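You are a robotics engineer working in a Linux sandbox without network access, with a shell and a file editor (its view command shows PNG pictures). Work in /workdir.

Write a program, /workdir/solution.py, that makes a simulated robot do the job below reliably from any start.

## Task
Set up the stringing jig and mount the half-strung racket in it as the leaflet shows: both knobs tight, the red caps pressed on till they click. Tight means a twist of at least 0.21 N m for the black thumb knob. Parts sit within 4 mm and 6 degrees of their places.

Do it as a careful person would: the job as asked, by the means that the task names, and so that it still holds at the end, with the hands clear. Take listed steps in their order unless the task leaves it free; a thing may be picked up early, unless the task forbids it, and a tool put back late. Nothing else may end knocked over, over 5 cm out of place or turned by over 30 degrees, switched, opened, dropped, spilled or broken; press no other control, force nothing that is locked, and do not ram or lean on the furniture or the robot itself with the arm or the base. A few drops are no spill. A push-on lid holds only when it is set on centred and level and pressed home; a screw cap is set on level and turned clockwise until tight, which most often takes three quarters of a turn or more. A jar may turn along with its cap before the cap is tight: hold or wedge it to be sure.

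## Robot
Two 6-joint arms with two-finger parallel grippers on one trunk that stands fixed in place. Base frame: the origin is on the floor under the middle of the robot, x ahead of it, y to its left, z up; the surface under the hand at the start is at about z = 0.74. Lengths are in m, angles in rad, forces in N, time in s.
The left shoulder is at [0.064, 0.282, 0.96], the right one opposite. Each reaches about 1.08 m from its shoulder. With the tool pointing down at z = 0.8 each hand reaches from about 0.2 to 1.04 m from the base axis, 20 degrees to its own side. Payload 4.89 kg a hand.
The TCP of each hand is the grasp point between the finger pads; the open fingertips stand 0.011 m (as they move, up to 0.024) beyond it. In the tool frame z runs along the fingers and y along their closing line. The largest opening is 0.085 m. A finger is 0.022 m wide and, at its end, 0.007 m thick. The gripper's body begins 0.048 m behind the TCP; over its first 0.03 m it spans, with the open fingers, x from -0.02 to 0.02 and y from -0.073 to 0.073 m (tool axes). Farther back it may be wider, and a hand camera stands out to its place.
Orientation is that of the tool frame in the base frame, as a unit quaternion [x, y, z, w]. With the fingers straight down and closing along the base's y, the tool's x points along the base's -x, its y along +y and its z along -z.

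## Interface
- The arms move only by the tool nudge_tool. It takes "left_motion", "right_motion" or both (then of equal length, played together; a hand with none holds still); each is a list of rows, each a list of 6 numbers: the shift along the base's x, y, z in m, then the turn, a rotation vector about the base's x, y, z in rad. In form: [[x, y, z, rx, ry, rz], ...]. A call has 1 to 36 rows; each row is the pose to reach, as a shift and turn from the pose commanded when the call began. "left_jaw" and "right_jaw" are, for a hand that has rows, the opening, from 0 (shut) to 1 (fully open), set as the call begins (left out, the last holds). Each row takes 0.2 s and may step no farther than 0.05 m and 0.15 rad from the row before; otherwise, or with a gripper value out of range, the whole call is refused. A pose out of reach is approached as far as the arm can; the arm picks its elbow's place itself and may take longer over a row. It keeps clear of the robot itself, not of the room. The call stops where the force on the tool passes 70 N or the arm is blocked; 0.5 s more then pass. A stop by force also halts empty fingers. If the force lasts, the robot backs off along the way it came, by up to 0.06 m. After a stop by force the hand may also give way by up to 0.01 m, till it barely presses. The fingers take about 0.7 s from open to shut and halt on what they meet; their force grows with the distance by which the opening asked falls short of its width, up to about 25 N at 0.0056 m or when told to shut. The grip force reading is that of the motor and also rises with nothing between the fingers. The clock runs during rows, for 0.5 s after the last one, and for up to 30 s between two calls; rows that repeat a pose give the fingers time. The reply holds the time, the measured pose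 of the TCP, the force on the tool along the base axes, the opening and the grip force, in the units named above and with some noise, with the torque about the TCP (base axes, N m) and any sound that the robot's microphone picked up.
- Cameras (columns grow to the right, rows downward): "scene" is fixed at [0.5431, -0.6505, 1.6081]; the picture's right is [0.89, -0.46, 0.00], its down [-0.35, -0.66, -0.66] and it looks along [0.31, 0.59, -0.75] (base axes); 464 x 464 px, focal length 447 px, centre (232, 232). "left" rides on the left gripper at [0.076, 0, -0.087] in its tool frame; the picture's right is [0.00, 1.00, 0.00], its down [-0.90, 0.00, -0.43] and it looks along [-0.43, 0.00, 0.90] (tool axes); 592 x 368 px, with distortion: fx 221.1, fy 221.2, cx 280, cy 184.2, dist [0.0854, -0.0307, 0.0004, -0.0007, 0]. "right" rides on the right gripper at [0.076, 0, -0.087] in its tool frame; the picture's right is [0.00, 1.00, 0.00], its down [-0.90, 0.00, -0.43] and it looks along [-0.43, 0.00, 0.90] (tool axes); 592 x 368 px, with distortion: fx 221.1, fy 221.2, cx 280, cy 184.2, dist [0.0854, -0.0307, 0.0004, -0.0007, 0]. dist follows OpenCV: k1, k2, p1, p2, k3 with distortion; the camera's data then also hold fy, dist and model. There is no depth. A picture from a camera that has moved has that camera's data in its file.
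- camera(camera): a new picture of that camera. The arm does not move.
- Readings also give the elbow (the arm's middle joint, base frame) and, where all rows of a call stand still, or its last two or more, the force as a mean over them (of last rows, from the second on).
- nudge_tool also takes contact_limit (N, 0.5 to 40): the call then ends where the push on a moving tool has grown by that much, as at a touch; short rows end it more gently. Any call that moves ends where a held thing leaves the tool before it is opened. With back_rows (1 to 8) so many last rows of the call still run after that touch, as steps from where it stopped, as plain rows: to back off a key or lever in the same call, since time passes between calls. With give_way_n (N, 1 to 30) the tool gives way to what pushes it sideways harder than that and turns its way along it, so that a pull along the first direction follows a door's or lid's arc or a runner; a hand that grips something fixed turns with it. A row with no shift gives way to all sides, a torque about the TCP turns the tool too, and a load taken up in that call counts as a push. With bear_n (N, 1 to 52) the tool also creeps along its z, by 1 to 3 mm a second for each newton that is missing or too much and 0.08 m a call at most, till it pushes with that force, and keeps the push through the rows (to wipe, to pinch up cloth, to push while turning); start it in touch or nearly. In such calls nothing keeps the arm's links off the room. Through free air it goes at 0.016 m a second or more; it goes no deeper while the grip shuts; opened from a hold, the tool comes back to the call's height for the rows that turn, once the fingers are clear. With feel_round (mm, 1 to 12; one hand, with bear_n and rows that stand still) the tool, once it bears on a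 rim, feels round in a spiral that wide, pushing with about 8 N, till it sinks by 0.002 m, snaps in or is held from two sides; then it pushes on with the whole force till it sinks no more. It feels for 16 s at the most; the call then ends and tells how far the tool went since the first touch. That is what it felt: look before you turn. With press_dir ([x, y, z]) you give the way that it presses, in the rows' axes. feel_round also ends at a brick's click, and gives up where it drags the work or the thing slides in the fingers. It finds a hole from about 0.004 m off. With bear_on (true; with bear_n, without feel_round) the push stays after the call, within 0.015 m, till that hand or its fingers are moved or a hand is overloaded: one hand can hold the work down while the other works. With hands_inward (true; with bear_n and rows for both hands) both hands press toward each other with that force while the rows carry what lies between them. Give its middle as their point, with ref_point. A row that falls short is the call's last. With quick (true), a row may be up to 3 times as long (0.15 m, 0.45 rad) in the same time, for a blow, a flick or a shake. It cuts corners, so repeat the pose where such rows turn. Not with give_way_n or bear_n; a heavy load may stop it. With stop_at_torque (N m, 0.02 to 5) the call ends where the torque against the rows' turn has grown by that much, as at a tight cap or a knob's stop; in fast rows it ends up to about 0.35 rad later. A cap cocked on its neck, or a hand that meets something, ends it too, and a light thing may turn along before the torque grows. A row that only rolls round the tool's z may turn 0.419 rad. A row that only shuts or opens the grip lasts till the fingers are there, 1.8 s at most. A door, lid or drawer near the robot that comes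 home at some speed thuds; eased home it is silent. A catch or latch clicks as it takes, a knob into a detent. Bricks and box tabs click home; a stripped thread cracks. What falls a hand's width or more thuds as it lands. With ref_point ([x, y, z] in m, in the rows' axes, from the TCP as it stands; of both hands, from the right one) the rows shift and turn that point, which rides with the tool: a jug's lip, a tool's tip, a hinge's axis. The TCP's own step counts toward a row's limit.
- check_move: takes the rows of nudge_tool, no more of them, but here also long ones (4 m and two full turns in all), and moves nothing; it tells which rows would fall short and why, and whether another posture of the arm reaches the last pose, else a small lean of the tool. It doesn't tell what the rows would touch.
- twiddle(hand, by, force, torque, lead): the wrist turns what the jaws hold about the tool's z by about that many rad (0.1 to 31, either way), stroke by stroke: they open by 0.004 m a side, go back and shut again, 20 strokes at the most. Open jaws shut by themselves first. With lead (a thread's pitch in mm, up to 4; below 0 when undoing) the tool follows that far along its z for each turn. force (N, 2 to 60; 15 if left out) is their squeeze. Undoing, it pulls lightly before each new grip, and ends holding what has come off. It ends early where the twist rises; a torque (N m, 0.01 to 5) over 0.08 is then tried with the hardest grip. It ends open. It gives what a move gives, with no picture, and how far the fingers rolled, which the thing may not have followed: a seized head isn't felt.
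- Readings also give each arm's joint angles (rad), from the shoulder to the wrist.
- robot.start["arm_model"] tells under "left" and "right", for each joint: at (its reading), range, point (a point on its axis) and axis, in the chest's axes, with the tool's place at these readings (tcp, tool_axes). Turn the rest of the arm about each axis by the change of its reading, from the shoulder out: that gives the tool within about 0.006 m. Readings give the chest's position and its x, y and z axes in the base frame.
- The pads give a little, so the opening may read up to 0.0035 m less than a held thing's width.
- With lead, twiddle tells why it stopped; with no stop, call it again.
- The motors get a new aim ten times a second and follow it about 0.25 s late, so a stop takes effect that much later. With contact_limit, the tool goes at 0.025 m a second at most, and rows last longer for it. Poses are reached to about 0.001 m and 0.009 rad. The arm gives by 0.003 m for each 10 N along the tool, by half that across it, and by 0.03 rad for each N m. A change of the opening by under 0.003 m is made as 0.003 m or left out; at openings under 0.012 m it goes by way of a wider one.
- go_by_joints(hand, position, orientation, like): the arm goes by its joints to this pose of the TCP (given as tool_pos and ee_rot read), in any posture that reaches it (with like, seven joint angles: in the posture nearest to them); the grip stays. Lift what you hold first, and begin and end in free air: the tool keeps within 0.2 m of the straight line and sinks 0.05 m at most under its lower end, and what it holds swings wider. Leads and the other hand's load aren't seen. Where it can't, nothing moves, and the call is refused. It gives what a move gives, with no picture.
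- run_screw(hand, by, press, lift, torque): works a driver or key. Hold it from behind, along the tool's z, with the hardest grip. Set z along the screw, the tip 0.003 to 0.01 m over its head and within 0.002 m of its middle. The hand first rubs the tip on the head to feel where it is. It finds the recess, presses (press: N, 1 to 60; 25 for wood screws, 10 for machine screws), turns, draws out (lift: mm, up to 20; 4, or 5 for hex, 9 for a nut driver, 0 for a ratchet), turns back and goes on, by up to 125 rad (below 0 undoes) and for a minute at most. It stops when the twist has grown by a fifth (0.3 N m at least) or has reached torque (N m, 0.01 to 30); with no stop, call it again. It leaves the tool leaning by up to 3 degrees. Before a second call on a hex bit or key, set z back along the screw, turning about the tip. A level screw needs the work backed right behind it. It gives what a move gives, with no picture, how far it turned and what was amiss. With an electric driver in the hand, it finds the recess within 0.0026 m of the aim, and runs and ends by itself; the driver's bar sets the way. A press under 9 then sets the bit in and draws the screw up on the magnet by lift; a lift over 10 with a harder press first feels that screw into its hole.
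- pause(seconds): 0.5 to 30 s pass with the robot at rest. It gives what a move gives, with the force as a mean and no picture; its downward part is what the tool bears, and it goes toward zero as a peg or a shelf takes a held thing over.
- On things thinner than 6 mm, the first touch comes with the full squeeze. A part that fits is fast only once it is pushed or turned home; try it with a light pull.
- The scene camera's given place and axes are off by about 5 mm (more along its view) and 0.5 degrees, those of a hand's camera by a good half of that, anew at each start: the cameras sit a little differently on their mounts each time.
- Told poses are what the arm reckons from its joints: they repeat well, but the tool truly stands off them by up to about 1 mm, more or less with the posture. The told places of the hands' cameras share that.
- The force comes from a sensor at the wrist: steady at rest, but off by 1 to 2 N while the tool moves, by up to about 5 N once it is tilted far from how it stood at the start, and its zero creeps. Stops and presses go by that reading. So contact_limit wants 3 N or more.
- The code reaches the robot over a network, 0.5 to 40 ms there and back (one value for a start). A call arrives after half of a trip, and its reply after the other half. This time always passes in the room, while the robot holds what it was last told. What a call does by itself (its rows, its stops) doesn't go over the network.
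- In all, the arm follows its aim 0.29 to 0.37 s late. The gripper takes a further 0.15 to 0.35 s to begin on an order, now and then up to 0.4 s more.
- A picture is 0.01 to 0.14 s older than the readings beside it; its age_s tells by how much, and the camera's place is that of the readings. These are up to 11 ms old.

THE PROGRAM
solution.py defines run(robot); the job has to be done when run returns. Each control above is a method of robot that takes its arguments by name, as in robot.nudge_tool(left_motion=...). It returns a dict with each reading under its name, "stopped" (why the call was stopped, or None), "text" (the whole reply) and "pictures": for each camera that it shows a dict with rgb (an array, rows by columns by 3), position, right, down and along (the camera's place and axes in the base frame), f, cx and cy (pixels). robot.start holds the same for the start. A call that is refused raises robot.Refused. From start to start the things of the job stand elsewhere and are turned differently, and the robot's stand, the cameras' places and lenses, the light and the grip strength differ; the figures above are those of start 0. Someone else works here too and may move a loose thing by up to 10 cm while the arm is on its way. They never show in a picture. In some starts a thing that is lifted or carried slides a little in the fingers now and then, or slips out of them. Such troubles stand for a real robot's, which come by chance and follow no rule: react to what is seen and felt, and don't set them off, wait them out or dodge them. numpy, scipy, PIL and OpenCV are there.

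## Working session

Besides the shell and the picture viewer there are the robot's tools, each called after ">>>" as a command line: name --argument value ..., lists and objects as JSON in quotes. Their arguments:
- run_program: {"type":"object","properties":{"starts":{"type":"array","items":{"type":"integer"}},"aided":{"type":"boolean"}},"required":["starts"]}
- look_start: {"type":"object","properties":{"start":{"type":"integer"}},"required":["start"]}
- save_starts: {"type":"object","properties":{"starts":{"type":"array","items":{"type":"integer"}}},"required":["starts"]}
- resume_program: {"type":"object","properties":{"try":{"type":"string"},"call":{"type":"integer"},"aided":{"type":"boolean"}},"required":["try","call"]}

Start 0 reads:
time: 0.0
left_tool_pos: [0.5988, 0.3024, 1.1107]
left_ee_rot: [0.001, 1.0, 0.0, 0.0]
left_force: [0.0, 0.0, 0.0]
left_torque: [0.0, 0.0, 0.0]
left_width: 0.0852
left_finger_force: 0.0
left_joint angles: [-0.031, 0.103, 0.0, 1.545, 1.648, 1.571, -0.031]
left_elbow: [0.1041, 0.414, 1.3831]
right_tool_pos: [0.6265, -0.2653, 1.1096]
right_ee_rot: [0.002, 1.0, 0.001, 0.0]
right_force: [0.0, 0.0, 0.0]
right_torque: [0.0, 0.0, 0.0]
right_width: 0.0852
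right_finger_force: 0.1
right_joint angles: [0.035, 0.19, 0.0, 1.447, 1.637, 1.569, 0.04]
right_elbow: [0.1402, -0.41, 1.377]
chest position: [-0.0001, -0.0, 0.96]
chest axes: [[1.0, -0.0004, 0.0], [0.0004, 1.0, 0.0], [0.0, 0.0, 1.0]]
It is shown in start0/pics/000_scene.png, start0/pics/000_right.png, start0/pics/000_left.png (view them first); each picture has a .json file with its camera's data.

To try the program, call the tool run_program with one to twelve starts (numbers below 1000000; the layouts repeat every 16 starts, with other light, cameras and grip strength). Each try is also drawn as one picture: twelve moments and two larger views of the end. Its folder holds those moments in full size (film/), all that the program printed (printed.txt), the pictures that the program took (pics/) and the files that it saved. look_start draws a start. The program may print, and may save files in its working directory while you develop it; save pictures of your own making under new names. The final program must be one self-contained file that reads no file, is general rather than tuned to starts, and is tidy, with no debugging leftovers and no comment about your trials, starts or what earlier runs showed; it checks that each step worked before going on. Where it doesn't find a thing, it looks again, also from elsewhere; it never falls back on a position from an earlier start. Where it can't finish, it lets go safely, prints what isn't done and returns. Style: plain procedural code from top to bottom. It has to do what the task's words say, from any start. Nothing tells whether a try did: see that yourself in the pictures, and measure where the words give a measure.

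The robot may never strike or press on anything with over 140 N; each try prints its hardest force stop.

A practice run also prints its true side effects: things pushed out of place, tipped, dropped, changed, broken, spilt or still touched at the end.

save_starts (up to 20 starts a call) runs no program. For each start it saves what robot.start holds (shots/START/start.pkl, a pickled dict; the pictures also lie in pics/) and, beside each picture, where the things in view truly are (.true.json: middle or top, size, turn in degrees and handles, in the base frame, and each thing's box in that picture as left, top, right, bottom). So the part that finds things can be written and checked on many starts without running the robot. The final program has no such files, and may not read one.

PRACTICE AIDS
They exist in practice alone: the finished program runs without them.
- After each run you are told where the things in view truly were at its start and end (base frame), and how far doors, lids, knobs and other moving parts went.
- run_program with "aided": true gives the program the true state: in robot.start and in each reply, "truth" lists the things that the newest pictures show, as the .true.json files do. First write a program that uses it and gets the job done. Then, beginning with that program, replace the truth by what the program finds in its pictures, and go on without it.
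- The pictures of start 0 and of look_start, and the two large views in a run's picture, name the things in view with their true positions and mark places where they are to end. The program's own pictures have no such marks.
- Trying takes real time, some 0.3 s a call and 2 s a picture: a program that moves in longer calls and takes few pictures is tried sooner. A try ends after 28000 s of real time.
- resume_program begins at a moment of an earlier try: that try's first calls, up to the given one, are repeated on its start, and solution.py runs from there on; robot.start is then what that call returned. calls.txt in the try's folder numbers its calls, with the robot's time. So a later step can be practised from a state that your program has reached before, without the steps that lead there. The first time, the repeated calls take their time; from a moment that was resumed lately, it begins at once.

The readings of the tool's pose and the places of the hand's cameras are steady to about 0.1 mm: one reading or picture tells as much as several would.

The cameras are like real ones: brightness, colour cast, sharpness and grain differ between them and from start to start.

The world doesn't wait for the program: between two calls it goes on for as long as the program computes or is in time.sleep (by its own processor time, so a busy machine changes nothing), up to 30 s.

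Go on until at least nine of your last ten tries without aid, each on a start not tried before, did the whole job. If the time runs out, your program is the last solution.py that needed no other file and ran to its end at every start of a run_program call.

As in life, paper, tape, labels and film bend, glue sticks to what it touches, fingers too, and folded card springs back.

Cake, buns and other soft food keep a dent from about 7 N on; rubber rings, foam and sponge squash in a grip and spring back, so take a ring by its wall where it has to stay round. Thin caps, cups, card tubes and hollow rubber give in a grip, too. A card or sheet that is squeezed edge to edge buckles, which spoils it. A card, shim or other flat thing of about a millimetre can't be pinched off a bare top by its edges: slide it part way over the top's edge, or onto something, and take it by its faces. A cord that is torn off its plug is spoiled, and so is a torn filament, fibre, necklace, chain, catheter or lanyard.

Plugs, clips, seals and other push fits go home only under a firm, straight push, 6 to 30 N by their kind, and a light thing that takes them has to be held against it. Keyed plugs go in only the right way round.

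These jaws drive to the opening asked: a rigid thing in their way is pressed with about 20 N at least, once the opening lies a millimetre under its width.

```bash
cd /workdir; ls -laR . | head -50; cat start0/pics/*.json
```

```text
.:
total 16
drwxr-xr-x  4 agent agent 4096 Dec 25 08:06 .
drwxr-xr-x 22 root  root  4096 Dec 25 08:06 ..
drwxr-xr-x  2 agent agent 4096 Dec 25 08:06 pics
drwxr-xr-x  3 agent agent 4096 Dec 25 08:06 start0

./pics:
total 8
drwxr-xr-x 2 agent agent 4096 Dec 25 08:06 .
drwxr-xr-x 4 agent agent 4096 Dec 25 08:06 ..

./start0:
total 12
drwxr-xr-x 3 agent agent 4096 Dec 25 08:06 .
drwxr-xr-x 4 agent agent 4096 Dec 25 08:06 ..
drwxr-xr-x 2 agent agent 4096 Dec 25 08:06 pics

./start0/pics:
total 964
drwxr-xr-x 2 agent agent   4096 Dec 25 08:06 .
drwxr-xr-x 3 agent agent   4096 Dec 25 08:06 ..
-rw-r--r-- 1 agent agent    276 Jan  1  1970 000_left.json
-rw-r--r-- 1 agent agent 307139 Jan  1  1970 000_left.png
-rw-r--r-- 1 agent agent    274 Jan  1  1970 000_right.json
-rw-r--r-- 1 agent agent 342199 Jan  1  1970 000_right.png
-rw-r--r-- 1 agent agent    199 Jan  1  1970 000_scene.json
-rw-r--r-- 1 agent agent 312026 Jan  1  1970 000_scene.png
{"position": [0.5229, 0.3021, 1.1971], "right": [0.0009, 1.0, -0.0003], "down": [0.9031, -0.0007, 0.4296], "along": [0.4296, -0.0007, -0.9031], "f": 221.1, "cx": 280.0, "cy": 184.2, "fy": 221.2, "dist": [0.0854, -0.0307, 0.0004, -0.0007, 0], "model": "radial", "age_s": 0.024}{"position": [0.5499, -0.2654, 1.1957], "right": [0.0037, 1.0, 0.0027], "down": [0.9027, -0.0045, 0.4301], "along": [0.4301, 0.0007, -0.9027], "f": 221.1, "cx": 280.0, "cy": 184.2, "fy": 221.2, "dist": [0.0854, -0.0307, 0.0004, -0.0007, 0], "model": "radial", "age_s": 0.02}{"position": [0.5431, -0.6505, 1.6081], "right": [0.8871, -0.4616, 0.0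], "down": [-0.3457, -0.6643, -0.6627], "along": [0.3059, 0.5879, -0.7488], "f": 447.4, "cx": 232.0, "cy": 232.0, "age_s": 0.016}
```

View /workdir/start0/pics/000_scene.png

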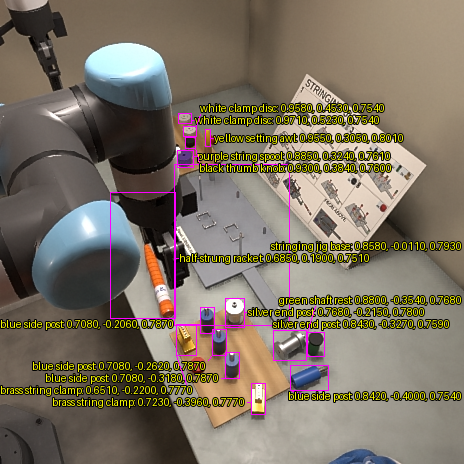

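View /workdir/start0/pics/000_right.png

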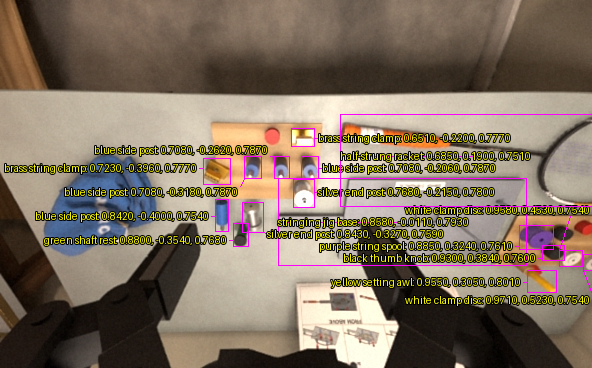

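View /workdir/start0/pics/000_left.png

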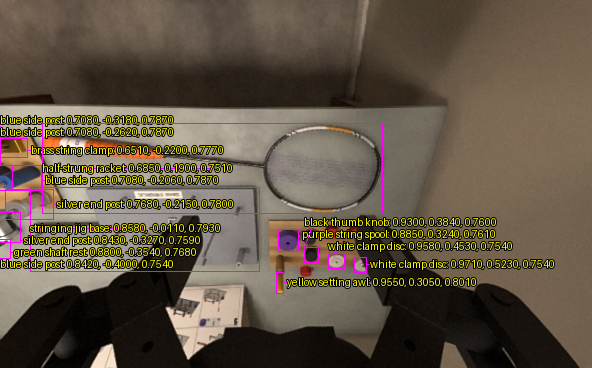

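>>> save_starts --starts '[0,1,2,3,4,5,6,7,8,9,10,11,12,13,14,15]'

```text
shots/0: start.pkl, pics/000_scene.true.json, pics/000_right.true.json, pics/000_left.true.json
shots/1: start.pkl, pics/000_scene.true.json, pics/000_right.true.json, pics/000_left.true.json
shots/2: start.pkl, pics/000_scene.true.json, pics/000_right.true.json, pics/000_left.true.json
shots/3: start.pkl, pics/000_scene.true.json, pics/000_right.true.json, pics/000_left.true.json
shots/4: start.pkl, pics/000_scene.true.json, pics/000_right.true.json, pics/000_left.true.json
shots/5: start.pkl, pics/000_scene.true.json, pics/000_right.true.json, pics/000_left.true.json
shots/6: start.pkl, pics/000_scene.true.json, pics/000_right.true.json, pics/000_left.true.json
shots/7: start.pkl, pics/000_scene.true.json, pics/000_right.true.json, pics/000_left.true.json
shots/8: start.pkl, pics/000_scene.true.json, pics/000_right.true.json, pics/000_left.true.json
shots/9: start.pkl, pics/000_scene.true.json, pics/000_right.true.json, pics/000_left.true.json
shots/10: start.pkl, pics/000_scene.true.json, pics/000_right.true.json, pics/000_left.true.json
shots/11: start.pkl, pics/000_scene.true.json, pics/000_right.true.json, pics/000_left.true.json
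shots/12: start.pkl, pics/000_scene.true.json, pics/000_right.true.json, pics/000_left.true.json
shots/13: start.pkl, pics/000_scene.true.json, pics/000_right.true.json, pics/000_left.true.json
shots/14: start.pkl, pics/000_scene.true.json, pics/000_right.true.json, pics/000_left.true.json
shots/15: start.pkl, pics/000_scene.true.json, pics/000_right.true.json, pics/000_left.true.json
```

>>> look_start --start 1

```text
time: 0.0
left_tool_pos: [0.5449, 0.3487, 1.0614]
left_ee_rot: [0.0, 1.0, 0.0, -0.001]
left_force: [0.0, 0.0, 0.0]
left_torque: [0.0, 0.0, 0.0]
left_width: 0.0851
left_finger_force: 0.1
left_joint angles: [-0.131, -0.028, 0.0, 1.806, 1.777, 1.571, -0.129]
left_elbow: [0.0501, 0.412, 1.3851]
right_tool_pos: [0.5831, -0.1436, 1.0929]
right_ee_rot: [0.0, 1.0, 0.0, -0.001]
right_force: [0.0, 0.0, 0.0]
right_torque: [0.0, 0.0, 0.0]
right_width: 0.0851
right_finger_force: 0.1
right_joint angles: [0.257, 0.206, 0.0, 1.47, 1.672, 1.571, 0.258]
right_elbow: [0.1421, -0.3908, 1.3761]
chest position: [-0.0001, -0.0001, 0.9601]
chest axes: [[1.0, -0.0004, 0.0], [0.0004, 1.0, 0.0], [0.0, 0.0, 1.0]]
pictures: runs/002_start1/pics/000_scene.png, runs/002_start1/pics/000_right.png, runs/002_start1/pics/000_left.png
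```

```bash
cd /workdir; ls -R shots/0 runs; cat shots/0/pics/*.true.json | head -150; python3 -c "
import pickle
d=pickle.load(open('shots/0/start.pkl','rb'))
for k,v in d.items():
    if k!='pictures': print(k,':',v)
print({k:{kk:(vv if kk!='rgb' else vv.shape) for kk,vv in v.items()} for k,v in d['pictures'].items()})
"; nproc; free -g; python3 -V; pip list 2>/dev/null
```

```text
runs:
002_start1

runs/002_start1:
pics

runs/002_start1/pics:
000_left.json
000_left.png
000_right.json
000_right.png
000_scene.json
000_scene.png

shots/0:
pics
start.pkl

shots/0/pics:
000_left.json
000_left.png
000_left.true.json
000_right.json
000_right.png
000_right.true.json
000_scene.json
000_scene.png
000_scene.true.json
{"time_s": 0.0, "things": [{"name": "stringing jig base", "centre": [0.858, -0.011, 0.793], "size": [0.513, 0.224, 0.105], "yaw": -90.0, "tilt": 0, "foot_top_z": [0.74, 0.845], "box": [30, 187, 259, 271]}, {"name": "silver end post", "centre": [0.768, -0.215, 0.78], "size": [0.04, 0.04, 0.065], "yaw": -90.0, "tilt": 0, "foot_top_z": [0.748, 0.813], "box": [5, 189, 53, 219]}, {"name": "white clamp disc", "centre": [0.971, 0.523, 0.754], "size": [0.042, 0.042, 0.012], "yaw": -144.0, "tilt": 0, "foot_top_z": [0.748, 0.76], "box": [354, 257, 366, 272]}, {"name": "silver end post", "centre": [0.843, -0.327, 0.759], "size": [0.04, 0.04, 0.065], "yaw": -85.0, "tilt": 90, "foot_top_z": [0.731, 0.788], "box": [-20, 212, 20, 242]}, {"name": "white clamp disc", "centre": [0.958, 0.453, 0.754], "size": [0.042, 0.042, 0.012], "yaw": -90.0, "tilt": 0, "foot_top_z": [0.748, 0.76], "box": [328, 253, 344, 268]}, {"name": "blue side post", "centre": [0.708, -0.206, 0.787], "size": [0.028, 0.028, 0.079], "yaw": -90.0, "tilt": 0, "foot_top_z": [0.748, 0.827], "box": [-10, 165, 41, 190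]}, {"name": "blue side post", "centre": [0.708, -0.262, 0.787], "size": [0.028, 0.028, 0.079], "yaw": -90.0, "tilt": 0, "foot_top_z": [0.748, 0.827], "box": [-41, 165, 12, 190]}, {"name": "blue side post", "centre": [0.708, -0.318, 0.787], "size": [0.028, 0.028, 0.079], "yaw": -90.0, "tilt": 0, "foot_top_z": [0.748, 0.827], "box": [-50, 165, -16, 190]}, {"name": "blue side post", "centre": [0.842, -0.4, 0.754], "size": [0.028, 0.028, 0.079], "yaw": 86.0, "tilt": 90, "foot_top_z": [0.734, 0.774], "box": [-44, 209, -15, 241]}, {"name": "brass string clamp", "centre": [0.651, -0.22, 0.777], "size": [0.044, 0.026, 0.058], "yaw": -90.0, "tilt": 0, "foot_top_z": [0.748, 0.806], "box": [-29, 138, 27, 157]}, {"name": "brass string clamp", "centre": [0.723, -0.396, 0.777], "size": [0.044, 0.026, 0.058], "yaw": 59.0, "tilt": 0, "foot_top_z": [0.748, 0.806]}, {"name": "green shaft rest", "centre": [0.88, -0.354, 0.768], "size": [0.03, 0.03, 0.056], "yaw": 9.0, "tilt": 0, "foot_top_z": [0.74, 0.796], "box": [-27, 239, 10, 258]}, {"name": "purple string spool", "centre": [0.885, 0.324, 0.761], "size": [0.048, 0.048, 0.026], "yaw": -90.0, "tilt": 0, "foot_top_z": [0.748, 0.774], "box": [278, 229, 298, 251]}, {"name": "yellow setting awl", "centre": [0.955, 0.305, 0.801], "size": [0.015, 0.015, 0.098], "yaw": -90.0, "tilt": 0, "foot_top_z": [0.752, 0.85], "box": [276, 272, 283, 293]}, {"name": "half-strung racket", "centre": [0.685, 0.19, 0.751], "size": [0.2, 0.67, 0.032], "yaw": -7.0, "tilt": 1, "foot_top_z": [0.729, 0.772], "box": [42, 123, 382, 213]}, {"name": "black thumb knob", "centre": [0.93, 0.384, 0.76], "size": [0.032, 0.032, 0.024], "yaw": 47.0, "tilt": 0, "foot_top_z": [0.748, 0.772], "box": [304, 247, 318, 262]}]}{"time_s": 0.0, "things": [{"name": "stringing jig base",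 "centre": [0.858, -0.011, 0.793], "size": [0.513, 0.224, 0.105], "yaw": -90.0, "tilt": 0, "foot_top_z": [0.74, 0.845], "box": [278, 178, 526, 265]}, {"name": "silver end post", "centre": [0.768, -0.215, 0.78], "size": [0.04, 0.04, 0.065], "yaw": -90.0, "tilt": 0, "foot_top_z": [0.748, 0.813], "box": [293, 179, 314, 207]}, {"name": "white clamp disc", "centre": [0.971, 0.523, 0.754], "size": [0.042, 0.042, 0.012], "yaw": -144.0, "tilt": 0, "foot_top_z": [0.748, 0.76], "box": [583, 254, 604, 270]}, {"name": "silver end post", "centre": [0.843, -0.327, 0.759], "size": [0.04, 0.04, 0.065], "yaw": -85.0, "tilt": 90, "foot_top_z": [0.731, 0.788], "box": [242, 202, 263, 232]}, {"name": "white clamp disc", "centre": [0.958, 0.453, 0.754], "size": [0.042, 0.042, 0.012], "yaw": -90.0, "tilt": 0, "foot_top_z": [0.748, 0.76], "box": [559, 250, 582, 266]}, {"name": "blue side post", "centre": [0.708, -0.206, 0.787], "size": [0.028, 0.028, 0.079], "yaw": -90.0, "tilt": 0, "foot_top_z": [0.748, 0.827], "box": [301, 156, 318, 178]}, {"name": "blue side post", "centre": [0.708, -0.262, 0.787], "size": [0.028, 0.028, 0.079], "yaw": -90.0, "tilt": 0, "foot_top_z": [0.748, 0.827], "box": [274, 156, 289, 178]}, {"name": "blue side post", "centre": [0.708, -0.318, 0.787], "size": [0.028, 0.028, 0.079], "yaw": -90.0, "tilt": 0, "foot_top_z": [0.748, 0.827], "box": [244, 156, 261, 178]}, {"name": "blue side post", "centre": [0.842, -0.4, 0.754], "size": [0.028, 0.028, 0.079], "yaw": 86.0, "tilt": 90, "foot_top_z": [0.734, 0.774], "box": [215, 199, 228, 231]}, {"name": "brass string clamp", "centre": [0.651, -0.22, 0.777], "size": [0.044, 0.026, 0.058], "yaw": -90.0, "tilt": 0, "foot_top_z": [0.748, 0.806], "box": [291, 128, 314, 146]}, {"name": "brass string clamp", "centre": [0.723, -0.396, 0.777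], "size": [0.044, 0.026, 0.058], "yaw": 59.0, "tilt": 0, "foot_top_z": [0.748, 0.806], "box": [203, 158, 230, 184]}, {"name": "green shaft rest", "centre": [0.88, -0.354, 0.768], "size": [0.03, 0.03, 0.056], "yaw": 9.0, "tilt": 0, "foot_top_z": [0.74, 0.796], "box": [233, 223, 248, 246]}, {"name": "purple string spool", "centre": [0.885, 0.324, 0.761], "size": [0.048, 0.048, 0.026], "yaw": -90.0, "tilt": 0, "foot_top_z": [0.748, 0.774], "box": [519, 225, 553, 249]}, {"name": "yellow setting awl", "centre": [0.955, 0.305, 0.801], "size": [0.015, 0.015, 0.098], "yaw": -90.0, "tilt": 0, "foot_top_z": [0.752, 0.85], "box": [527, 270, 556, 292]}, {"name": "half-strung racket", "centre": [0.685, 0.19, 0.751], "size": [0.2, 0.67, 0.032], "yaw": -7.0, "tilt": 1, "foot_top_z": [0.729, 0.772], "box": [340, 114, 608, 206]}, {"name": "black thumb knob", "centre": [0.93, 0.384, 0.76], "size": [0.032, 0.032, 0.024], "yaw": 47.0, "tilt": 0, "foot_top_z": [0.748, 0.772], "box": [542, 245, 564, 260]}]}{"time_s": 0.0, "things": [{"name": "stringing jig base", "centre": [0.858, -0.011, 0.793], "size": [0.513, 0.224, 0.105], "yaw": -90.0, "tilt": 0, "foot_top_z": [0.74, 0.845], "box": [174, 164, 289, 325]}, {"name": "silver end post", "centre": [0.768, -0.215, 0.78], "size": [0.04, 0.04, 0.065], "yaw": -90.0, "tilt": 0, "foot_top_z": [0.748, 0.813], "box": [225, 298, 244, 327]}, {"name": "white clamp disc", "centre": [0.971, 0.523, 0.754], "size": [0.042, 0.042, 0.012], "yaw": -144.0, "tilt": 0, "foot_top_z": [0.748, 0.76], "box": [178, 113, 191, 123]}, {"name": "silver end post", "centre": [0.843, -0.327, 0.759], "size": [0.04, 0.04, 0.065], "yaw": -85.0, "tilt": 90, "foot_top_z": [0.731, 0.788], "box": [273, 330, 306, 360]}, {"name": "white clamp disc", "centre": [0.958, 0.453, 0.754], "size":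 [0.042, 0.042, 0.012], "yaw": -90.0, "tilt": 0, "foot_top_z": [0.748, 0.76], "box": [183, 126, 196, 136]}, {"name": "blue side post", "centre": [0.708, -0.206, 0.787], "size": [0.028, 0.028, 0.079], "yaw": -90.0, "tilt": 0, "foot_top_z": [0.748, 0.827], "box": [200, 307, 214, 333]}, {"name": "blue side post", "centre": [0.708, -0.262, 0.787], "size": [0.028, 0.028, 0.079], "yaw": -90.0, "tilt": 0, "foot_top_z": [0.748, 0.827], "box": [212, 329, 226, 355]}, {"name": "blue side post", "centre": [0.708, -0.318, 0.787], "size": [0.028, 0.028, 0.079], "yaw": -90.0, "tilt": 0, "foot_top_z": [0.748, 0.827], "box": [225, 352, 239, 378]}, {"name": "blue side post", "centre": [0.842, -0.4, 0.754], "size": [0.028, 0.028, 0.079], "yaw": 86.0, "tilt": 90, "foot_top_z": [0.734, 0.774], "box": [290, 365, 328, 390]}, {"name": "brass string clamp", "centre": [0.651, -0.22, 0.777], "size": [0.044, 0.026, 0.058], "yaw": -90.0, "tilt": 0, "foot_top_z": [0.748, 0.806], "box": [176, 325, 196, 355]}, {"name": "brass string clamp", "centre": [0.723, -0.396, 0.777], "size": [0.044, 0.026, 0.058], "yaw": 59.0, "tilt": 0, "foot_top_z": [0.748, 0.806], "box": [251, 383, 265, 414]}, {"name": "green shaft rest", "centre": [0.88, -0.354, 0.768], "size": [0.03, 0.03, 0.056], "yaw": 9.0, "tilt": 0, "foot_top_z": [0.74, 0.796], "box": [307, 332, 324, 356]}, {"name": "purple string spool", "centre": [0.885, 0.324, 0.761], "size": [0.048, 0.048, 0.026], "yaw": -90.0, "tilt": 0, "foot_top_z": [0.748, 0.774], "box": [177, 150, 193, 167]}, {"name": "yellow setting awl", "centre": [0.955, 0.305, 0.801], "size": [0.015, 0.015, 0.098], "yaw": -90.0, "tilt": 0, "foot_top_z": [0.752, 0.85], "box": [205, 129, 210, 146]}, {"name": "half-strung racket", "centre": [0.685, 0.19, 0.751], "size": [0.2, 0.67, 0.032], "yaw":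 -7.0, "tilt": 1, "foot_top_z": [0.729, 0.772], "box": [110, 192, 175, 318]}, {"name": "black thumb knob", "centre": [0.93, 0.384, 0.76], "size": [0.032, 0.032, 0.024], "yaw": 47.0, "tilt": 0, "foot_top_z": [0.748, 0.772], "box": [185, 137, 195, 148]}]}stopped : None
text : time: 0.0
left_tool_pos: [0.5988, 0.3024, 1.1107]
left_ee_rot: [0.001, 1.0, 0.0, 0.0]
left_force: [0.0, 0.0, 0.0]
left_torque: [0.0, 0.0, 0.0]
left_width: 0.0852
left_finger_force: 0.0
left_joint angles: [-0.031, 0.103, 0.0, 1.545, 1.648, 1.571, -0.031]
left_elbow: [0.1041, 0.414, 1.3831]
right_tool_pos: [0.6265, -0.2653, 1.1096]
right_ee_rot: [0.002, 1.0, 0.001, 0.0]
right_force: [0.0, 0.0, 0.0]
right_torque: [0.0, 0.0, 0.0]
right_width: 0.0852
right_finger_force: 0.1
right_joint angles: [0.035, 0.19, 0.0, 1.447, 1.637, 1.569, 0.04]
right_elbow: [0.1402, -0.41, 1.377]
chest position: [-0.0001, -0.0, 0.96]
chest axes: [[1.0, -0.0004, 0.0], [0.0004, 1.0, 0.0], [0.0, 0.0, 1.0]]
time : 0.0
left_tool_pos : [0.5988, 0.3024, 1.1107]
left_ee_rot : [0.001, 1.0, 0.0, 0.0]
left_force : [0.0, 0.0, 0.0]
left_torque : [0.0, 0.0, 0.0]
left_width : 0.0852
left_finger_force : 0.0
left_joint angles : [-0.031, 0.103, 0.0, 1.545, 1.648, 1.571, -0.031]
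left_elbow : [0.1041, 0.414, 1.3831]
right_tool_pos : [0.6265, -0.2653, 1.1096]
right_ee_rot : [0.002, 1.0, 0.001, 0.0]
right_force : [0.0, 0.0, 0.0]
right_torque : [0.0, 0.0, 0.0]
right_width : 0.0852
right_finger_force : 0.1
right_joint angles : [0.035, 0.19, 0.0, 1.447, 1.637, 1.569, 0.04]
right_elbow : [0.1402, -0.41, 1.377]
chest position : [-0.0001, -0.0, 0.96]
chest axes : [[1.0, -0.0004, 0.0], [0.0004, 1.0, 0.0], [0.0, 0.0, 1.0]]
arm_model : {'left': {'at': [-0.03142, 0.10332, 0.0, 1.54427, 1.64759, 1.57045, -0.03211], 'range': [[-2.96706, 2.96706], [-1.65806, 1.95477], [0.0, 0.0], [0.03491, 2.86234], [-1.15192, 4.76475], [-2.96706, 2.96706], [-3.05433, 3.05433]], 'point': [[0.06, 0.42, 0.0], [0.0643, 0.2821, 0.0], [0.0643, 0.2821, 0.0], [0.1041, 0.4144, 0.4227], [0.4947, 0.4267, 0.3926], [0.4987, 0.2997, 0.3926], [0.5987, 0.3028, 0.2927]], 'axis': [[0.0, 0.0, -1.0], [-0.0314, 0.9995, 0.0], [0.0, 0.0, 0.0], [-0.0314, 0.9995, 0.0], [0.0314, -0.9995, 0.0], [0.9995, 0.0314, 0.0], [-0.0001, 0.0004, 1.0]], 'slides': [False, False, False, False, False, False, False], 'tcp': [0.5987, 0.3028, 0.1506], 'tool_axes': [[-1.0, 0.0006, -0.0001], [0.0006, 1.0, -0.0004], [0.0001, -0.0004, -1.0]]}, 'right': {'at': [0.03578, 0.19042, 0.0, 1.44618, 1.63729, 1.56835, 0.03944], 'range': [[-2.96706, 2.96706], [-1.65806, 1.95477], [0.0, 0.0], [0.03491, 2.86234], [-1.15192, 4.76475], [-2.96706, 2.96706], [-3.05433, 3.05433]], 'point': [[0.06, -0.42, 0.0], [0.0551, -0.2821, 0.0], [0.0551, -0.2821, 0.0], [0.1401, -0.4101, 0.4173], [0.531, -0.3961, 0.3916], [0.5265, -0.2692, 0.3916], [0.6265, -0.2654, 0.2916]], 'axis': [[0.0, 0.0, 1.0], [-0.0358, 0.9994, 0.0], [0.0, 0.0, 0.0], [-0.0358, 0.9994, 0.0], [0.0358, -0.9994, 0.0], [-0.9994, -0.0358, -0.0007], [0.0006, 0.0025, -1.0]], 'slides': [False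, False, False, False, False, False, False], 'tcp': [0.6266, -0.265, 0.1496], 'tool_axes': [[-1.0, 0.0037, -0.0006], [0.0037, 1.0, 0.0025], [0.0006, 0.0025, -1.0]]}}
{'scene': {'position': array([ 0.5431, -0.6505,  1.6081]), 'right': array([ 0.8871, -0.4616,  0.    ]), 'down': array([-0.3457, -0.6643, -0.6627]), 'along': array([ 0.3059,  0.5879, -0.7488]), 'f': 447.4, 'cx': 232.0, 'cy': 232.0, 'age_s': 0.016, 'rgb': (464, 464, 3)}, 'right': {'position': array([ 0.5499, -0.2654,  1.1957]), 'right': array([0.0037, 1.    , 0.0027]), 'down': array([ 0.9027, -0.0045,  0.4301]), 'along': array([ 4.301e-01,  7.000e-04, -9.027e-01]), 'f': 221.1, 'cx': 280.0, 'cy': 184.2, 'fy': 221.2, 'dist': array([ 0.0854, -0.0307,  0.0004, -0.0007,  0.    ]), 'model': 'radial', 'age_s': 0.02, 'rgb': (368, 592, 3)}, 'left': {'position': array([0.5229, 0.3021, 1.1971]), 'right': array([ 9.e-04,  1.e+00, -3.e-04]), 'down': array([ 9.031e-01, -7.000e-04,  4.296e-01]), 'along': array([ 4.296e-01, -7.000e-04, -9.031e-01]), 'f': 221.1, 'cx': 280.0, 'cy': 184.2, 'fy': 221.2, 'dist': array([ 0.0854, -0.0307,  0.0004, -0.0007,  0.    ]), 'model': 'radial', 'age_s': 0.024, 'rgb': (368, 592, 3)}}
2
               total        used        free      shared  buff/cache   available
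Mem:               3           0           3           0           0           3
Swap:              0           0           0
Python 3.13.15
```

```bash
cd /workdir; cat > mont.py <<'E'
import sys
from PIL import Image
def mont(files,out,cols,scale=1.0):
    ims=[Image.open(f).convert('RGB') for f in files]
    w=int(max(i.width for i in ims)*scale);h=int(max(i.height for i in ims)*scale)
    rows=(len(ims)+cols-1)//cols
    M=Image.new('RGB',(w*cols,h*rows))
    for k,i in enumerate(ims):
        M.paste(i.resize((int(i.width*scale),int(i.height*scale)),Image.LANCZOS),((k%cols)*w,(k//cols)*h))
    M.save(out)
if __name__=='__main__':
    mont(sys.argv[4:],sys.argv[1],int(sys.argv[2]),float(sys.argv[3]))
E
mkdir -p v; python3 mont.py v/a.png 4 1 $(for i in $(seq 0 15); do echo shots/$i/pics/000_scene.png; done)
python3 mont.py v/b.png 1 3 shots/0/pics/000_scene.png
python3 - <<'E'
import json
for s in range(16):
    T={}
    for c in ['scene','left','right']:
        for t in json.load(open(f'shots/{s}/pics/000_{c}.true.json'))['things']:
            T[(t['name'],tuple(t['centre']))]=t
    print('--',s)
    for k,t in sorted(T.items()):
        print('  ',t['name'],t['centre'],t['size'] if s==0 or 'jig' in t['name'] else '',t['yaw'],t['tilt'],{a:b for a,b in t.items() if a not in('name','centre','size','yaw','tilt','box','foot_top_z')} or '')
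E
```

```text
-- 0
   black thumb knob [0.93, 0.384, 0.76] [0.032, 0.032, 0.024] 47.0 0 
   blue side post [0.708, -0.318, 0.787] [0.028, 0.028, 0.079] -90.0 0 
   blue side post [0.708, -0.262, 0.787] [0.028, 0.028, 0.079] -90.0 0 
   blue side post [0.708, -0.206, 0.787] [0.028, 0.028, 0.079] -90.0 0 
   blue side post [0.842, -0.4, 0.754] [0.028, 0.028, 0.079] 86.0 90 
   brass string clamp [0.651, -0.22, 0.777] [0.044, 0.026, 0.058] -90.0 0 
   brass string clamp [0.723, -0.396, 0.777] [0.044, 0.026, 0.058] 59.0 0 
   green shaft rest [0.88, -0.354, 0.768] [0.03, 0.03, 0.056] 9.0 0 
   half-strung racket [0.685, 0.19, 0.751] [0.2, 0.67, 0.032] -7.0 1 
   purple string spool [0.885, 0.324, 0.761] [0.048, 0.048, 0.026] -90.0 0 
   silver end post [0.768, -0.215, 0.78] [0.04, 0.04, 0.065] -90.0 0 
   silver end post [0.843, -0.327, 0.759] [0.04, 0.04, 0.065] -85.0 90 
   stringing jig base [0.858, -0.011, 0.793] [0.513, 0.224, 0.105] -90.0 0 
   white clamp disc [0.958, 0.453, 0.754] [0.042, 0.042, 0.012] -90.0 0 
   white clamp disc [0.971, 0.523, 0.754] [0.042, 0.042, 0.012] -144.0 0 
   yellow setting awl [0.955, 0.305, 0.801] [0.015, 0.015, 0.098] -90.0 0 
-- 1
   black thumb knob [0.934, 0.372, 0.76]  -18.0 0 
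   blue side post [0.708, -0.374, 0.787]  -90.0 0 
   blue side post [0.708, -0.318, 0.787]  -90.0 0 
   blue side post [0.708, -0.262, 0.787]  -90.0 0 
   blue side post [0.708, -0.206, 0.787]  -90.0 0 
   brass string clamp [0.633, -0.224, 0.777]  70.0 0 
   brass string clamp [0.651, -0.3, 0.777]  -90.0 0 
   green shaft rest [0.765, -0.351, 0.776]  -177.0 0 
   half-strung racket [0.685, 0.19, 0.751]  -7.0 1 
   purple string spool [0.996, 0.356, 0.759]  2.0 16 
   silver end post [0.768, -0.215, 0.78]  -90.0 0 
   silver end post [0.863, -0.362, 0.772]  157.0 0 
   stringing jig base [0.858, -0.011, 0.793] [0.513, 0.224, 0.105] -90.0 0 
   white clamp disc [0.958, 0.453, 0.754]  -90.0 0 
   white clamp disc [0.979, 0.547, 0.754]  57.0 0 
   yellow setting awl [0.955, 0.305, 0.801]  -90.0 0 
-- 2
   black thumb knob [0.955, 0.377, 0.76]  180.0 0 
   blue side post [0.708, -0.318, 0.787]  -90.0 0 
   blue side post [0.708, -0.262, 0.787]  -90.0 0 
   blue side post [0.708, -0.206, 0.787]  -90.0 0 
   blue side post [0.711, -0.364, 0.787]  101.0 0 
   brass string clamp [0.651, -0.3, 0.777]  -90.0 0 
   brass string clamp [0.651, -0.22, 0.777]  -90.0 0 
   green shaft rest [0.768, -0.365, 0.776]  -90.0 0 
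   half-strung racket [0.685, 0.19, 0.751]  -7.0 1 
   purple string spool [0.891, 0.315, 0.761]  96.0 0 
   silver end post [0.768, -0.215, 0.78]  -90.0 0 
   silver end post [0.861, -0.314, 0.772]  59.0 0 
   stringing jig base [0.858, -0.011, 0.793] [0.513, 0.224, 0.105] -90.0 0 
   white clamp disc [0.958, 0.453, 0.754]  -90.0 0 
   white clamp disc [0.958, 0.529, 0.754]  -90.0 0 
   yellow setting awl [0.955, 0.305, 0.801]  -90.0 0 
-- 3
   black thumb knob [0.986, 0.368, 0.76]  -122.0 0 
   blue side post [0.631, -0.274, 0.787]  157.0 0 
   blue side post [0.708, -0.34, 0.787]  -89.0 0 
   blue side post [0.708, -0.262, 0.787]  -90.0 0 
   blue side post [0.712, -0.185, 0.787]  174.0 0 
   brass string clamp [0.612, -0.337, 0.774]  -177.0 16 
   brass string clamp [0.651, -0.22, 0.777]  -90.0 0 
   green shaft rest [0.781, -0.354, 0.776]  17.0 0 
   half-strung racket [0.685, 0.19, 0.751]  -7.0 1 
   purple string spool [0.873, 0.305, 0.761]  -90.0 0 
   silver end post [0.768, -0.215, 0.78]  -90.0 0 
   silver end post [0.846, -0.349, 0.772]  -42.0 0 
   stringing jig base [0.858, -0.011, 0.793] [0.513, 0.224, 0.105] -90.0 0 
   white clamp disc [0.93, 0.434, 0.754]  29.0 0 
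   white clamp disc [0.958, 0.529, 0.754]  -90.0 0 
   yellow setting awl [0.955, 0.305, 0.801]  -90.0 0 
-- 4
   black thumb knob [0.955, 0.427, 0.76]  180.0 0 
   blue side post [0.704, -0.154, 0.787]  -89.0 0 
   blue side post [0.705, -0.21, 0.787]  -89.0 0 
   blue side post [0.741, -0.392, 0.754]  6.0 90 
   blue side post [0.842, -0.313, 0.754]  97.0 90 
   brass string clamp [0.631, -0.176, 0.777]  -35.0 0 
   brass string clamp [0.648, -0.248, 0.777]  -89.0 0 
   green shaft rest [0.82, -0.29, 0.768]  -102.0 0 
   half-strung racket [0.685, 0.24, 0.751]  -7.0 1 
   purple string spool [0.873, 0.355, 0.761]  -90.0 0 
   silver end post [0.762, -0.253, 0.78]  -167.0 0 
   silver end post [0.764, -0.162, 0.78]  -89.0 0 
   stringing jig base [0.858, 0.039, 0.793] [0.513, 0.224, 0.105] -90.0 0 
   white clamp disc [0.982, 0.615, 0.752]  70.0 17 
   white clamp disc [0.995, 0.504, 0.752]  28.0 18 
   yellow setting awl [0.955, 0.355, 0.801]  -90.0 0 
-- 5
   black thumb knob [0.955, 0.427, 0.76]  -180.0 0 
   blue side post [0.679, -0.331, 0.787]  102.0 0 
   blue side post [0.684, -0.153, 0.787]  45.0 0 
   blue side post [0.703, -0.223, 0.787]  -86.0 0 
   blue side post [0.707, -0.279, 0.787]  -86.0 0 
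   brass string clamp [0.623, -0.201, 0.777]  170.0 0 
   brass string clamp [0.649, -0.265, 0.777]  -86.0 0 
   green shaft rest [0.77, -0.322, 0.776]  -86.0 0 
   half-strung racket [0.685, 0.24, 0.751]  -7.0 1 
   purple string spool [0.873, 0.355, 0.761]  -90.0 0 
   silver end post [0.76, -0.173, 0.78]  -86.0 0 
   silver end post [0.842, -0.324, 0.772]  147.0 0 
   stringing jig base [0.858, 0.04, 0.793] [0.513, 0.224, 0.105] -90.0 0 
   white clamp disc [0.954, 0.488, 0.754]  87.0 0 
   white clamp disc [1.073, 0.548, 0.746]  123.0 0 
   yellow setting awl [0.955, 0.355, 0.801]  -90.0 0 
-- 6
   black thumb knob [0.953, 0.417, 0.76]  164.0 0 
   blue side post [0.703, -0.31, 0.787]  -90.0 0 
   blue side post [0.703, -0.254, 0.787]  -90.0 0 
   blue side post [0.703, -0.198, 0.787]  -90.0 0 
   blue side post [0.787, -0.391, 0.787]  49.0 0 
   brass string clamp [0.63, -0.282, 0.777]  88.0 0 
   brass string clamp [0.633, -0.189, 0.777]  -163.0 0 
   green shaft rest [0.824, -0.376, 0.753]  -117.0 85 
   half-strung racket [0.685, 0.19, 0.751]  -7.0 1 
   purple string spool [0.873, 0.305, 0.761]  -90.0 0 
   silver end post [0.763, -0.282, 0.78]  -90.0 0 
   silver end post [0.866, -0.314, 0.772]  -113.0 0 
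   stringing jig base [0.858, -0.011, 0.793] [0.513, 0.224, 0.105] -90.0 0 
   white clamp disc [0.968, 0.513, 0.754]  167.0 0 
   white clamp disc [0.999, 0.297, 0.751]  -94.0 15 
   yellow setting awl [0.955, 0.305, 0.801]  -90.0 0 
-- 7
   black thumb knob [1.021, 0.462, 0.756]  -92.0 90 
   blue side post [0.708, -0.318, 0.787]  -90.0 0 
   blue side post [0.708, -0.262, 0.787]  -90.0 0 
   blue side post [0.708, -0.206, 0.787]  -90.0 0 
   blue side post [0.721, -0.378, 0.787]  147.0 0 
   brass string clamp [0.617, -0.242, 0.775]  -45.0 18 
   brass string clamp [0.629, -0.324, 0.777]  160.0 0 
   green shaft rest [0.819, -0.44, 0.753]  -101.0 85 
   half-strung racket [0.685, 0.19, 0.751]  -7.0 1 
   purple string spool [0.873, 0.305, 0.761]  -90.0 0 
   silver end post [0.768, -0.215, 0.78]  -90.0 0 
   silver end post [0.876, -0.364, 0.772]  153.0 0 
   stringing jig base [0.858, -0.011, 0.793] [0.513, 0.224, 0.105] -90.0 0 
   white clamp disc [0.918, 0.452, 0.754]  -55.0 0 
   white clamp disc [0.958, 0.529, 0.754]  -90.0 0 
   yellow setting awl [0.955, 0.305, 0.801]  -90.0 0 
-- 8
   black thumb knob [0.997, 0.396, 0.76]  -70.0 0 
   blue side post [0.708, -0.374, 0.787]  -90.0 0 
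   blue side post [0.708, -0.318, 0.787]  -90.0 0 
   blue side post [0.708, -0.262, 0.787]  -90.0 0 
   blue side post [0.708, -0.206, 0.787]  -90.0 0 
   brass string clamp [0.614, -0.208, 0.774]  170.0 16 
   brass string clamp [0.651, -0.3, 0.777]  -90.0 0 
   green shaft rest [0.785, -0.362, 0.776]  -84.0 0 
   half-strung racket [0.685, 0.19, 0.751]  -7.0 1 
   purple string spool [0.895, 0.309, 0.761]  -87.0 0 
   silver end post [0.768, -0.215, 0.78]  -90.0 0 
   silver end post [0.845, -0.331, 0.772]  33.0 0 
   stringing jig base [0.858, -0.01, 0.793] [0.513, 0.224, 0.105] -90.0 0 
   white clamp disc [0.97, 0.536, 0.754]  -87.0 0 
   white clamp disc [0.973, 0.46, 0.754]  -87.0 0 
   yellow setting awl [0.977, 0.312, 0.801]  -87.0 0 
-- 9
   black thumb knob [0.986, 0.368, 0.76]  64.0 0 
   blue side post [0.708, -0.374, 0.787]  -90.0 0 
   blue side post [0.708, -0.318, 0.787]  -90.0 0 
   blue side post [0.708, -0.262, 0.787]  -90.0 0 
   blue side post [0.708, -0.206, 0.787]  -90.0 0 
   brass string clamp [0.651, -0.3, 0.777]  -90.0 0 
   brass string clamp [0.651, -0.22, 0.777]  -90.0 0 
   green shaft rest [0.827, -0.381, 0.753]  -105.0 86 
   half-strung racket [0.685, 0.19, 0.751]  -7.0 1 
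   purple string spool [0.873, 0.305, 0.761]  -90.0 0 
   silver end post [0.768, -0.215, 0.78]  -90.0 0 
   silver end post [0.865, -0.349, 0.772]  -132.0 0 
   stringing jig base [0.858, -0.011, 0.793] [0.513, 0.224, 0.105] -90.0 0 
   white clamp disc [0.898, 0.462, 0.754]  -84.0 0 
   white clamp disc [0.997, 0.544, 0.752]  -168.0 17 
   yellow setting awl [0.955, 0.305, 0.801]  -90.0 0 
-- 10
   black thumb knob [1.012, 0.368, 0.756]  95.0 90 
   blue side post [0.696, -0.24, 0.787]  2.0 0 
   blue side post [0.708, -0.374, 0.787]  -90.0 0 
   blue side post [0.71, -0.318, 0.787]  -76.0 0 
   blue side post [0.767, -0.44, 0.754]  -178.0 90 
   brass string clamp [0.63, -0.2, 0.777]  -151.0 0 
   brass string clamp [0.644, -0.312, 0.777]  -3.0 0 
   green shaft rest [0.87, -0.371, 0.768]  154.0 0 
   half-strung racket [0.685, 0.19, 0.751]  -7.0 1 
   purple string spool [0.873, 0.305, 0.761]  -90.0 0 
   silver end post [0.768, -0.29, 0.78]  -90.0 0 
   silver end post [0.768, -0.215, 0.78]  -90.0 0 
   stringing jig base [0.858, -0.011, 0.793] [0.513, 0.224, 0.105] -90.0 0 
   white clamp disc [0.919, 0.433, 0.754]  -88.0 0 
   white clamp disc [0.956, 0.549, 0.754]  -88.0 0 
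   yellow setting awl [0.955, 0.305, 0.801]  -90.0 0 
-- 11
   black thumb knob [0.955, 0.377, 0.76]  180.0 0 
   blue side post [0.708, -0.374, 0.787]  -90.0 0 
   blue side post [0.708, -0.318, 0.787]  -90.0 0 
   blue side post [0.708, -0.262, 0.787]  -90.0 0 
   blue side post [0.717, -0.192, 0.787]  -102.0 0 
   brass string clamp [0.612, -0.201, 0.774]  25.0 14 
   brass string clamp [0.651, -0.3, 0.777]  -90.0 0 
   green shaft rest [0.768, -0.365, 0.776]  -90.0 0 
   half-strung racket [0.685, 0.19, 0.751]  -7.0 1 
   purple string spool [0.89, 0.294, 0.761]  27.0 0 
   silver end post [0.768, -0.215, 0.78]  -90.0 0 
   silver end post [0.849, -0.309, 0.772]  2.0 0 
   stringing jig base [0.858, -0.011, 0.793] [0.513, 0.224, 0.105] -90.0 0 
   white clamp disc [0.969, 0.435, 0.754]  152.0 0 
   white clamp disc [0.992, 0.55, 0.753]  163.0 21 
   yellow setting awl [0.955, 0.305, 0.801]  -90.0 0 
-- 12
   black thumb knob [1.014, 0.421, 0.756]  97.0 87 
   blue side post [0.689, -0.199, 0.787]  80.0 0 
   blue side post [0.698, -0.318, 0.787]  -93.0 0 
   blue side post [0.702, -0.254, 0.787]  75.0 0 
   blue side post [0.786, -0.334, 0.787]  -36.0 0 
   brass string clamp [0.634, -0.242, 0.777]  -62.0 0 
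   brass string clamp [0.65, -0.161, 0.777]  -93.0 0 
   green shaft rest [0.877, -0.326, 0.768]  149.0 0 
   half-strung racket [0.685, 0.24, 0.751]  -7.0 1 
   purple string spool [0.873, 0.355, 0.761]  -90.0 0 
   silver end post [0.767, -0.163, 0.78]  -93.0 0 
   silver end post [0.855, -0.264, 0.772]  -157.0 0 
   stringing jig base [0.858, 0.039, 0.793] [0.513, 0.224, 0.105] -90.0 0 
   white clamp disc [0.958, 0.579, 0.754]  -90.0 0 
   white clamp disc [0.995, 0.521, 0.752]  1.0 18 
   yellow setting awl [0.955, 0.355, 0.801]  -90.0 0 
-- 13
   black thumb knob [0.985, 0.497, 0.76]  170.0 0 
   blue side post [0.694, -0.266, 0.787]  116.0 0 
   blue side post [0.718, -0.221, 0.787]  -90.0 0 
   blue side post [0.718, -0.165, 0.787]  -90.0 0 
   blue side post [0.721, -0.091, 0.787]  132.0 0 
   brass string clamp [0.661, -0.122, 0.777]  -90.0 0 
   brass string clamp [0.668, -0.195, 0.777]  -116.0 0 
   green shaft rest [0.821, -0.217, 0.768]  -172.0 0 
   half-strung racket [0.685, 0.29, 0.751]  -7.0 1 
   purple string spool [0.873, 0.405, 0.761]  -90.0 0 
   silver end post [0.826, -0.28, 0.777]  162.0 16 
   silver end post [0.877, -0.204, 0.772]  94.0 0 
   stringing jig base [0.858, 0.089, 0.793] [0.513, 0.224, 0.105] -90.0 0 
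   white clamp disc [0.958, 0.553, 0.754]  -90.0 0 
   white clamp disc [1.0, 0.651, 0.751]  -179.0 15 
   yellow setting awl [0.955, 0.405, 0.801]  -90.0 0 
-- 14
   black thumb knob [1.019, 0.319, 0.756]  -87.0 90 
   blue side post [0.708, -0.368, 0.787]  -90.0 0 
   blue side post [0.708, -0.312, 0.787]  -90.0 0 
   blue side post [0.713, -0.247, 0.787]  -176.0 0 
   blue side post [0.716, -0.49, 0.754]  180.0 90 
   brass string clamp [0.629, -0.37, 0.777]  -83.0 0 
   brass string clamp [0.63, -0.254, 0.777]  -169.0 0 
   green shaft rest [0.768, -0.372, 0.776]  88.0 0 
   half-strung racket [0.685, 0.14, 0.751]  -7.0 1 
   purple string spool [0.891, 0.272, 0.761]  -84.0 0 
   silver end post [0.768, -0.265, 0.78]  -90.0 0 
   silver end post [0.854, -0.388, 0.772]  54.0 0 
   stringing jig base [0.858, -0.061, 0.793] [0.513, 0.224, 0.105] -90.0 0 
   white clamp disc [0.961, 0.509, 0.753]  101.0 23 
   white clamp disc [0.991, 0.382, 0.754]  -21.0 23 
   yellow setting awl [0.955, 0.255, 0.801]  -90.0 0 
-- 15
   black thumb knob [1.016, 0.391, 0.756]  97.0 90 
   blue side post [0.699, -0.328, 0.787]  -3.0 0 
   blue side post [0.705, -0.372, 0.787]  -92.0 0 
   blue side post [0.709, -0.26, 0.787]  -92.0 0 
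   blue side post [0.711, -0.205, 0.787]  -92.0 0 
   brass string clamp [0.65, -0.296, 0.777]  -92.0 0 
   brass string clamp [0.653, -0.216, 0.777]  -92.0 0 
   green shaft rest [0.847, -0.305, 0.768]  -152.0 0 
   half-strung racket [0.685, 0.19, 0.751]  -7.0 1 
   purple string spool [0.873, 0.305, 0.761]  -90.0 0 
   silver end post [0.76, -0.361, 0.78]  -87.0 0 
   silver end post [0.768, -0.291, 0.78]  -92.0 0 
   stringing jig base [0.858, -0.011, 0.793] [0.513, 0.224, 0.105] -90.0 0 
   white clamp disc [0.922, 0.548, 0.754]  -59.0 0 
   white clamp disc [0.958, 0.453, 0.754]  -90.0 0 
   yellow setting awl [0.955, 0.305, 0.801]  -90.0 0 
```

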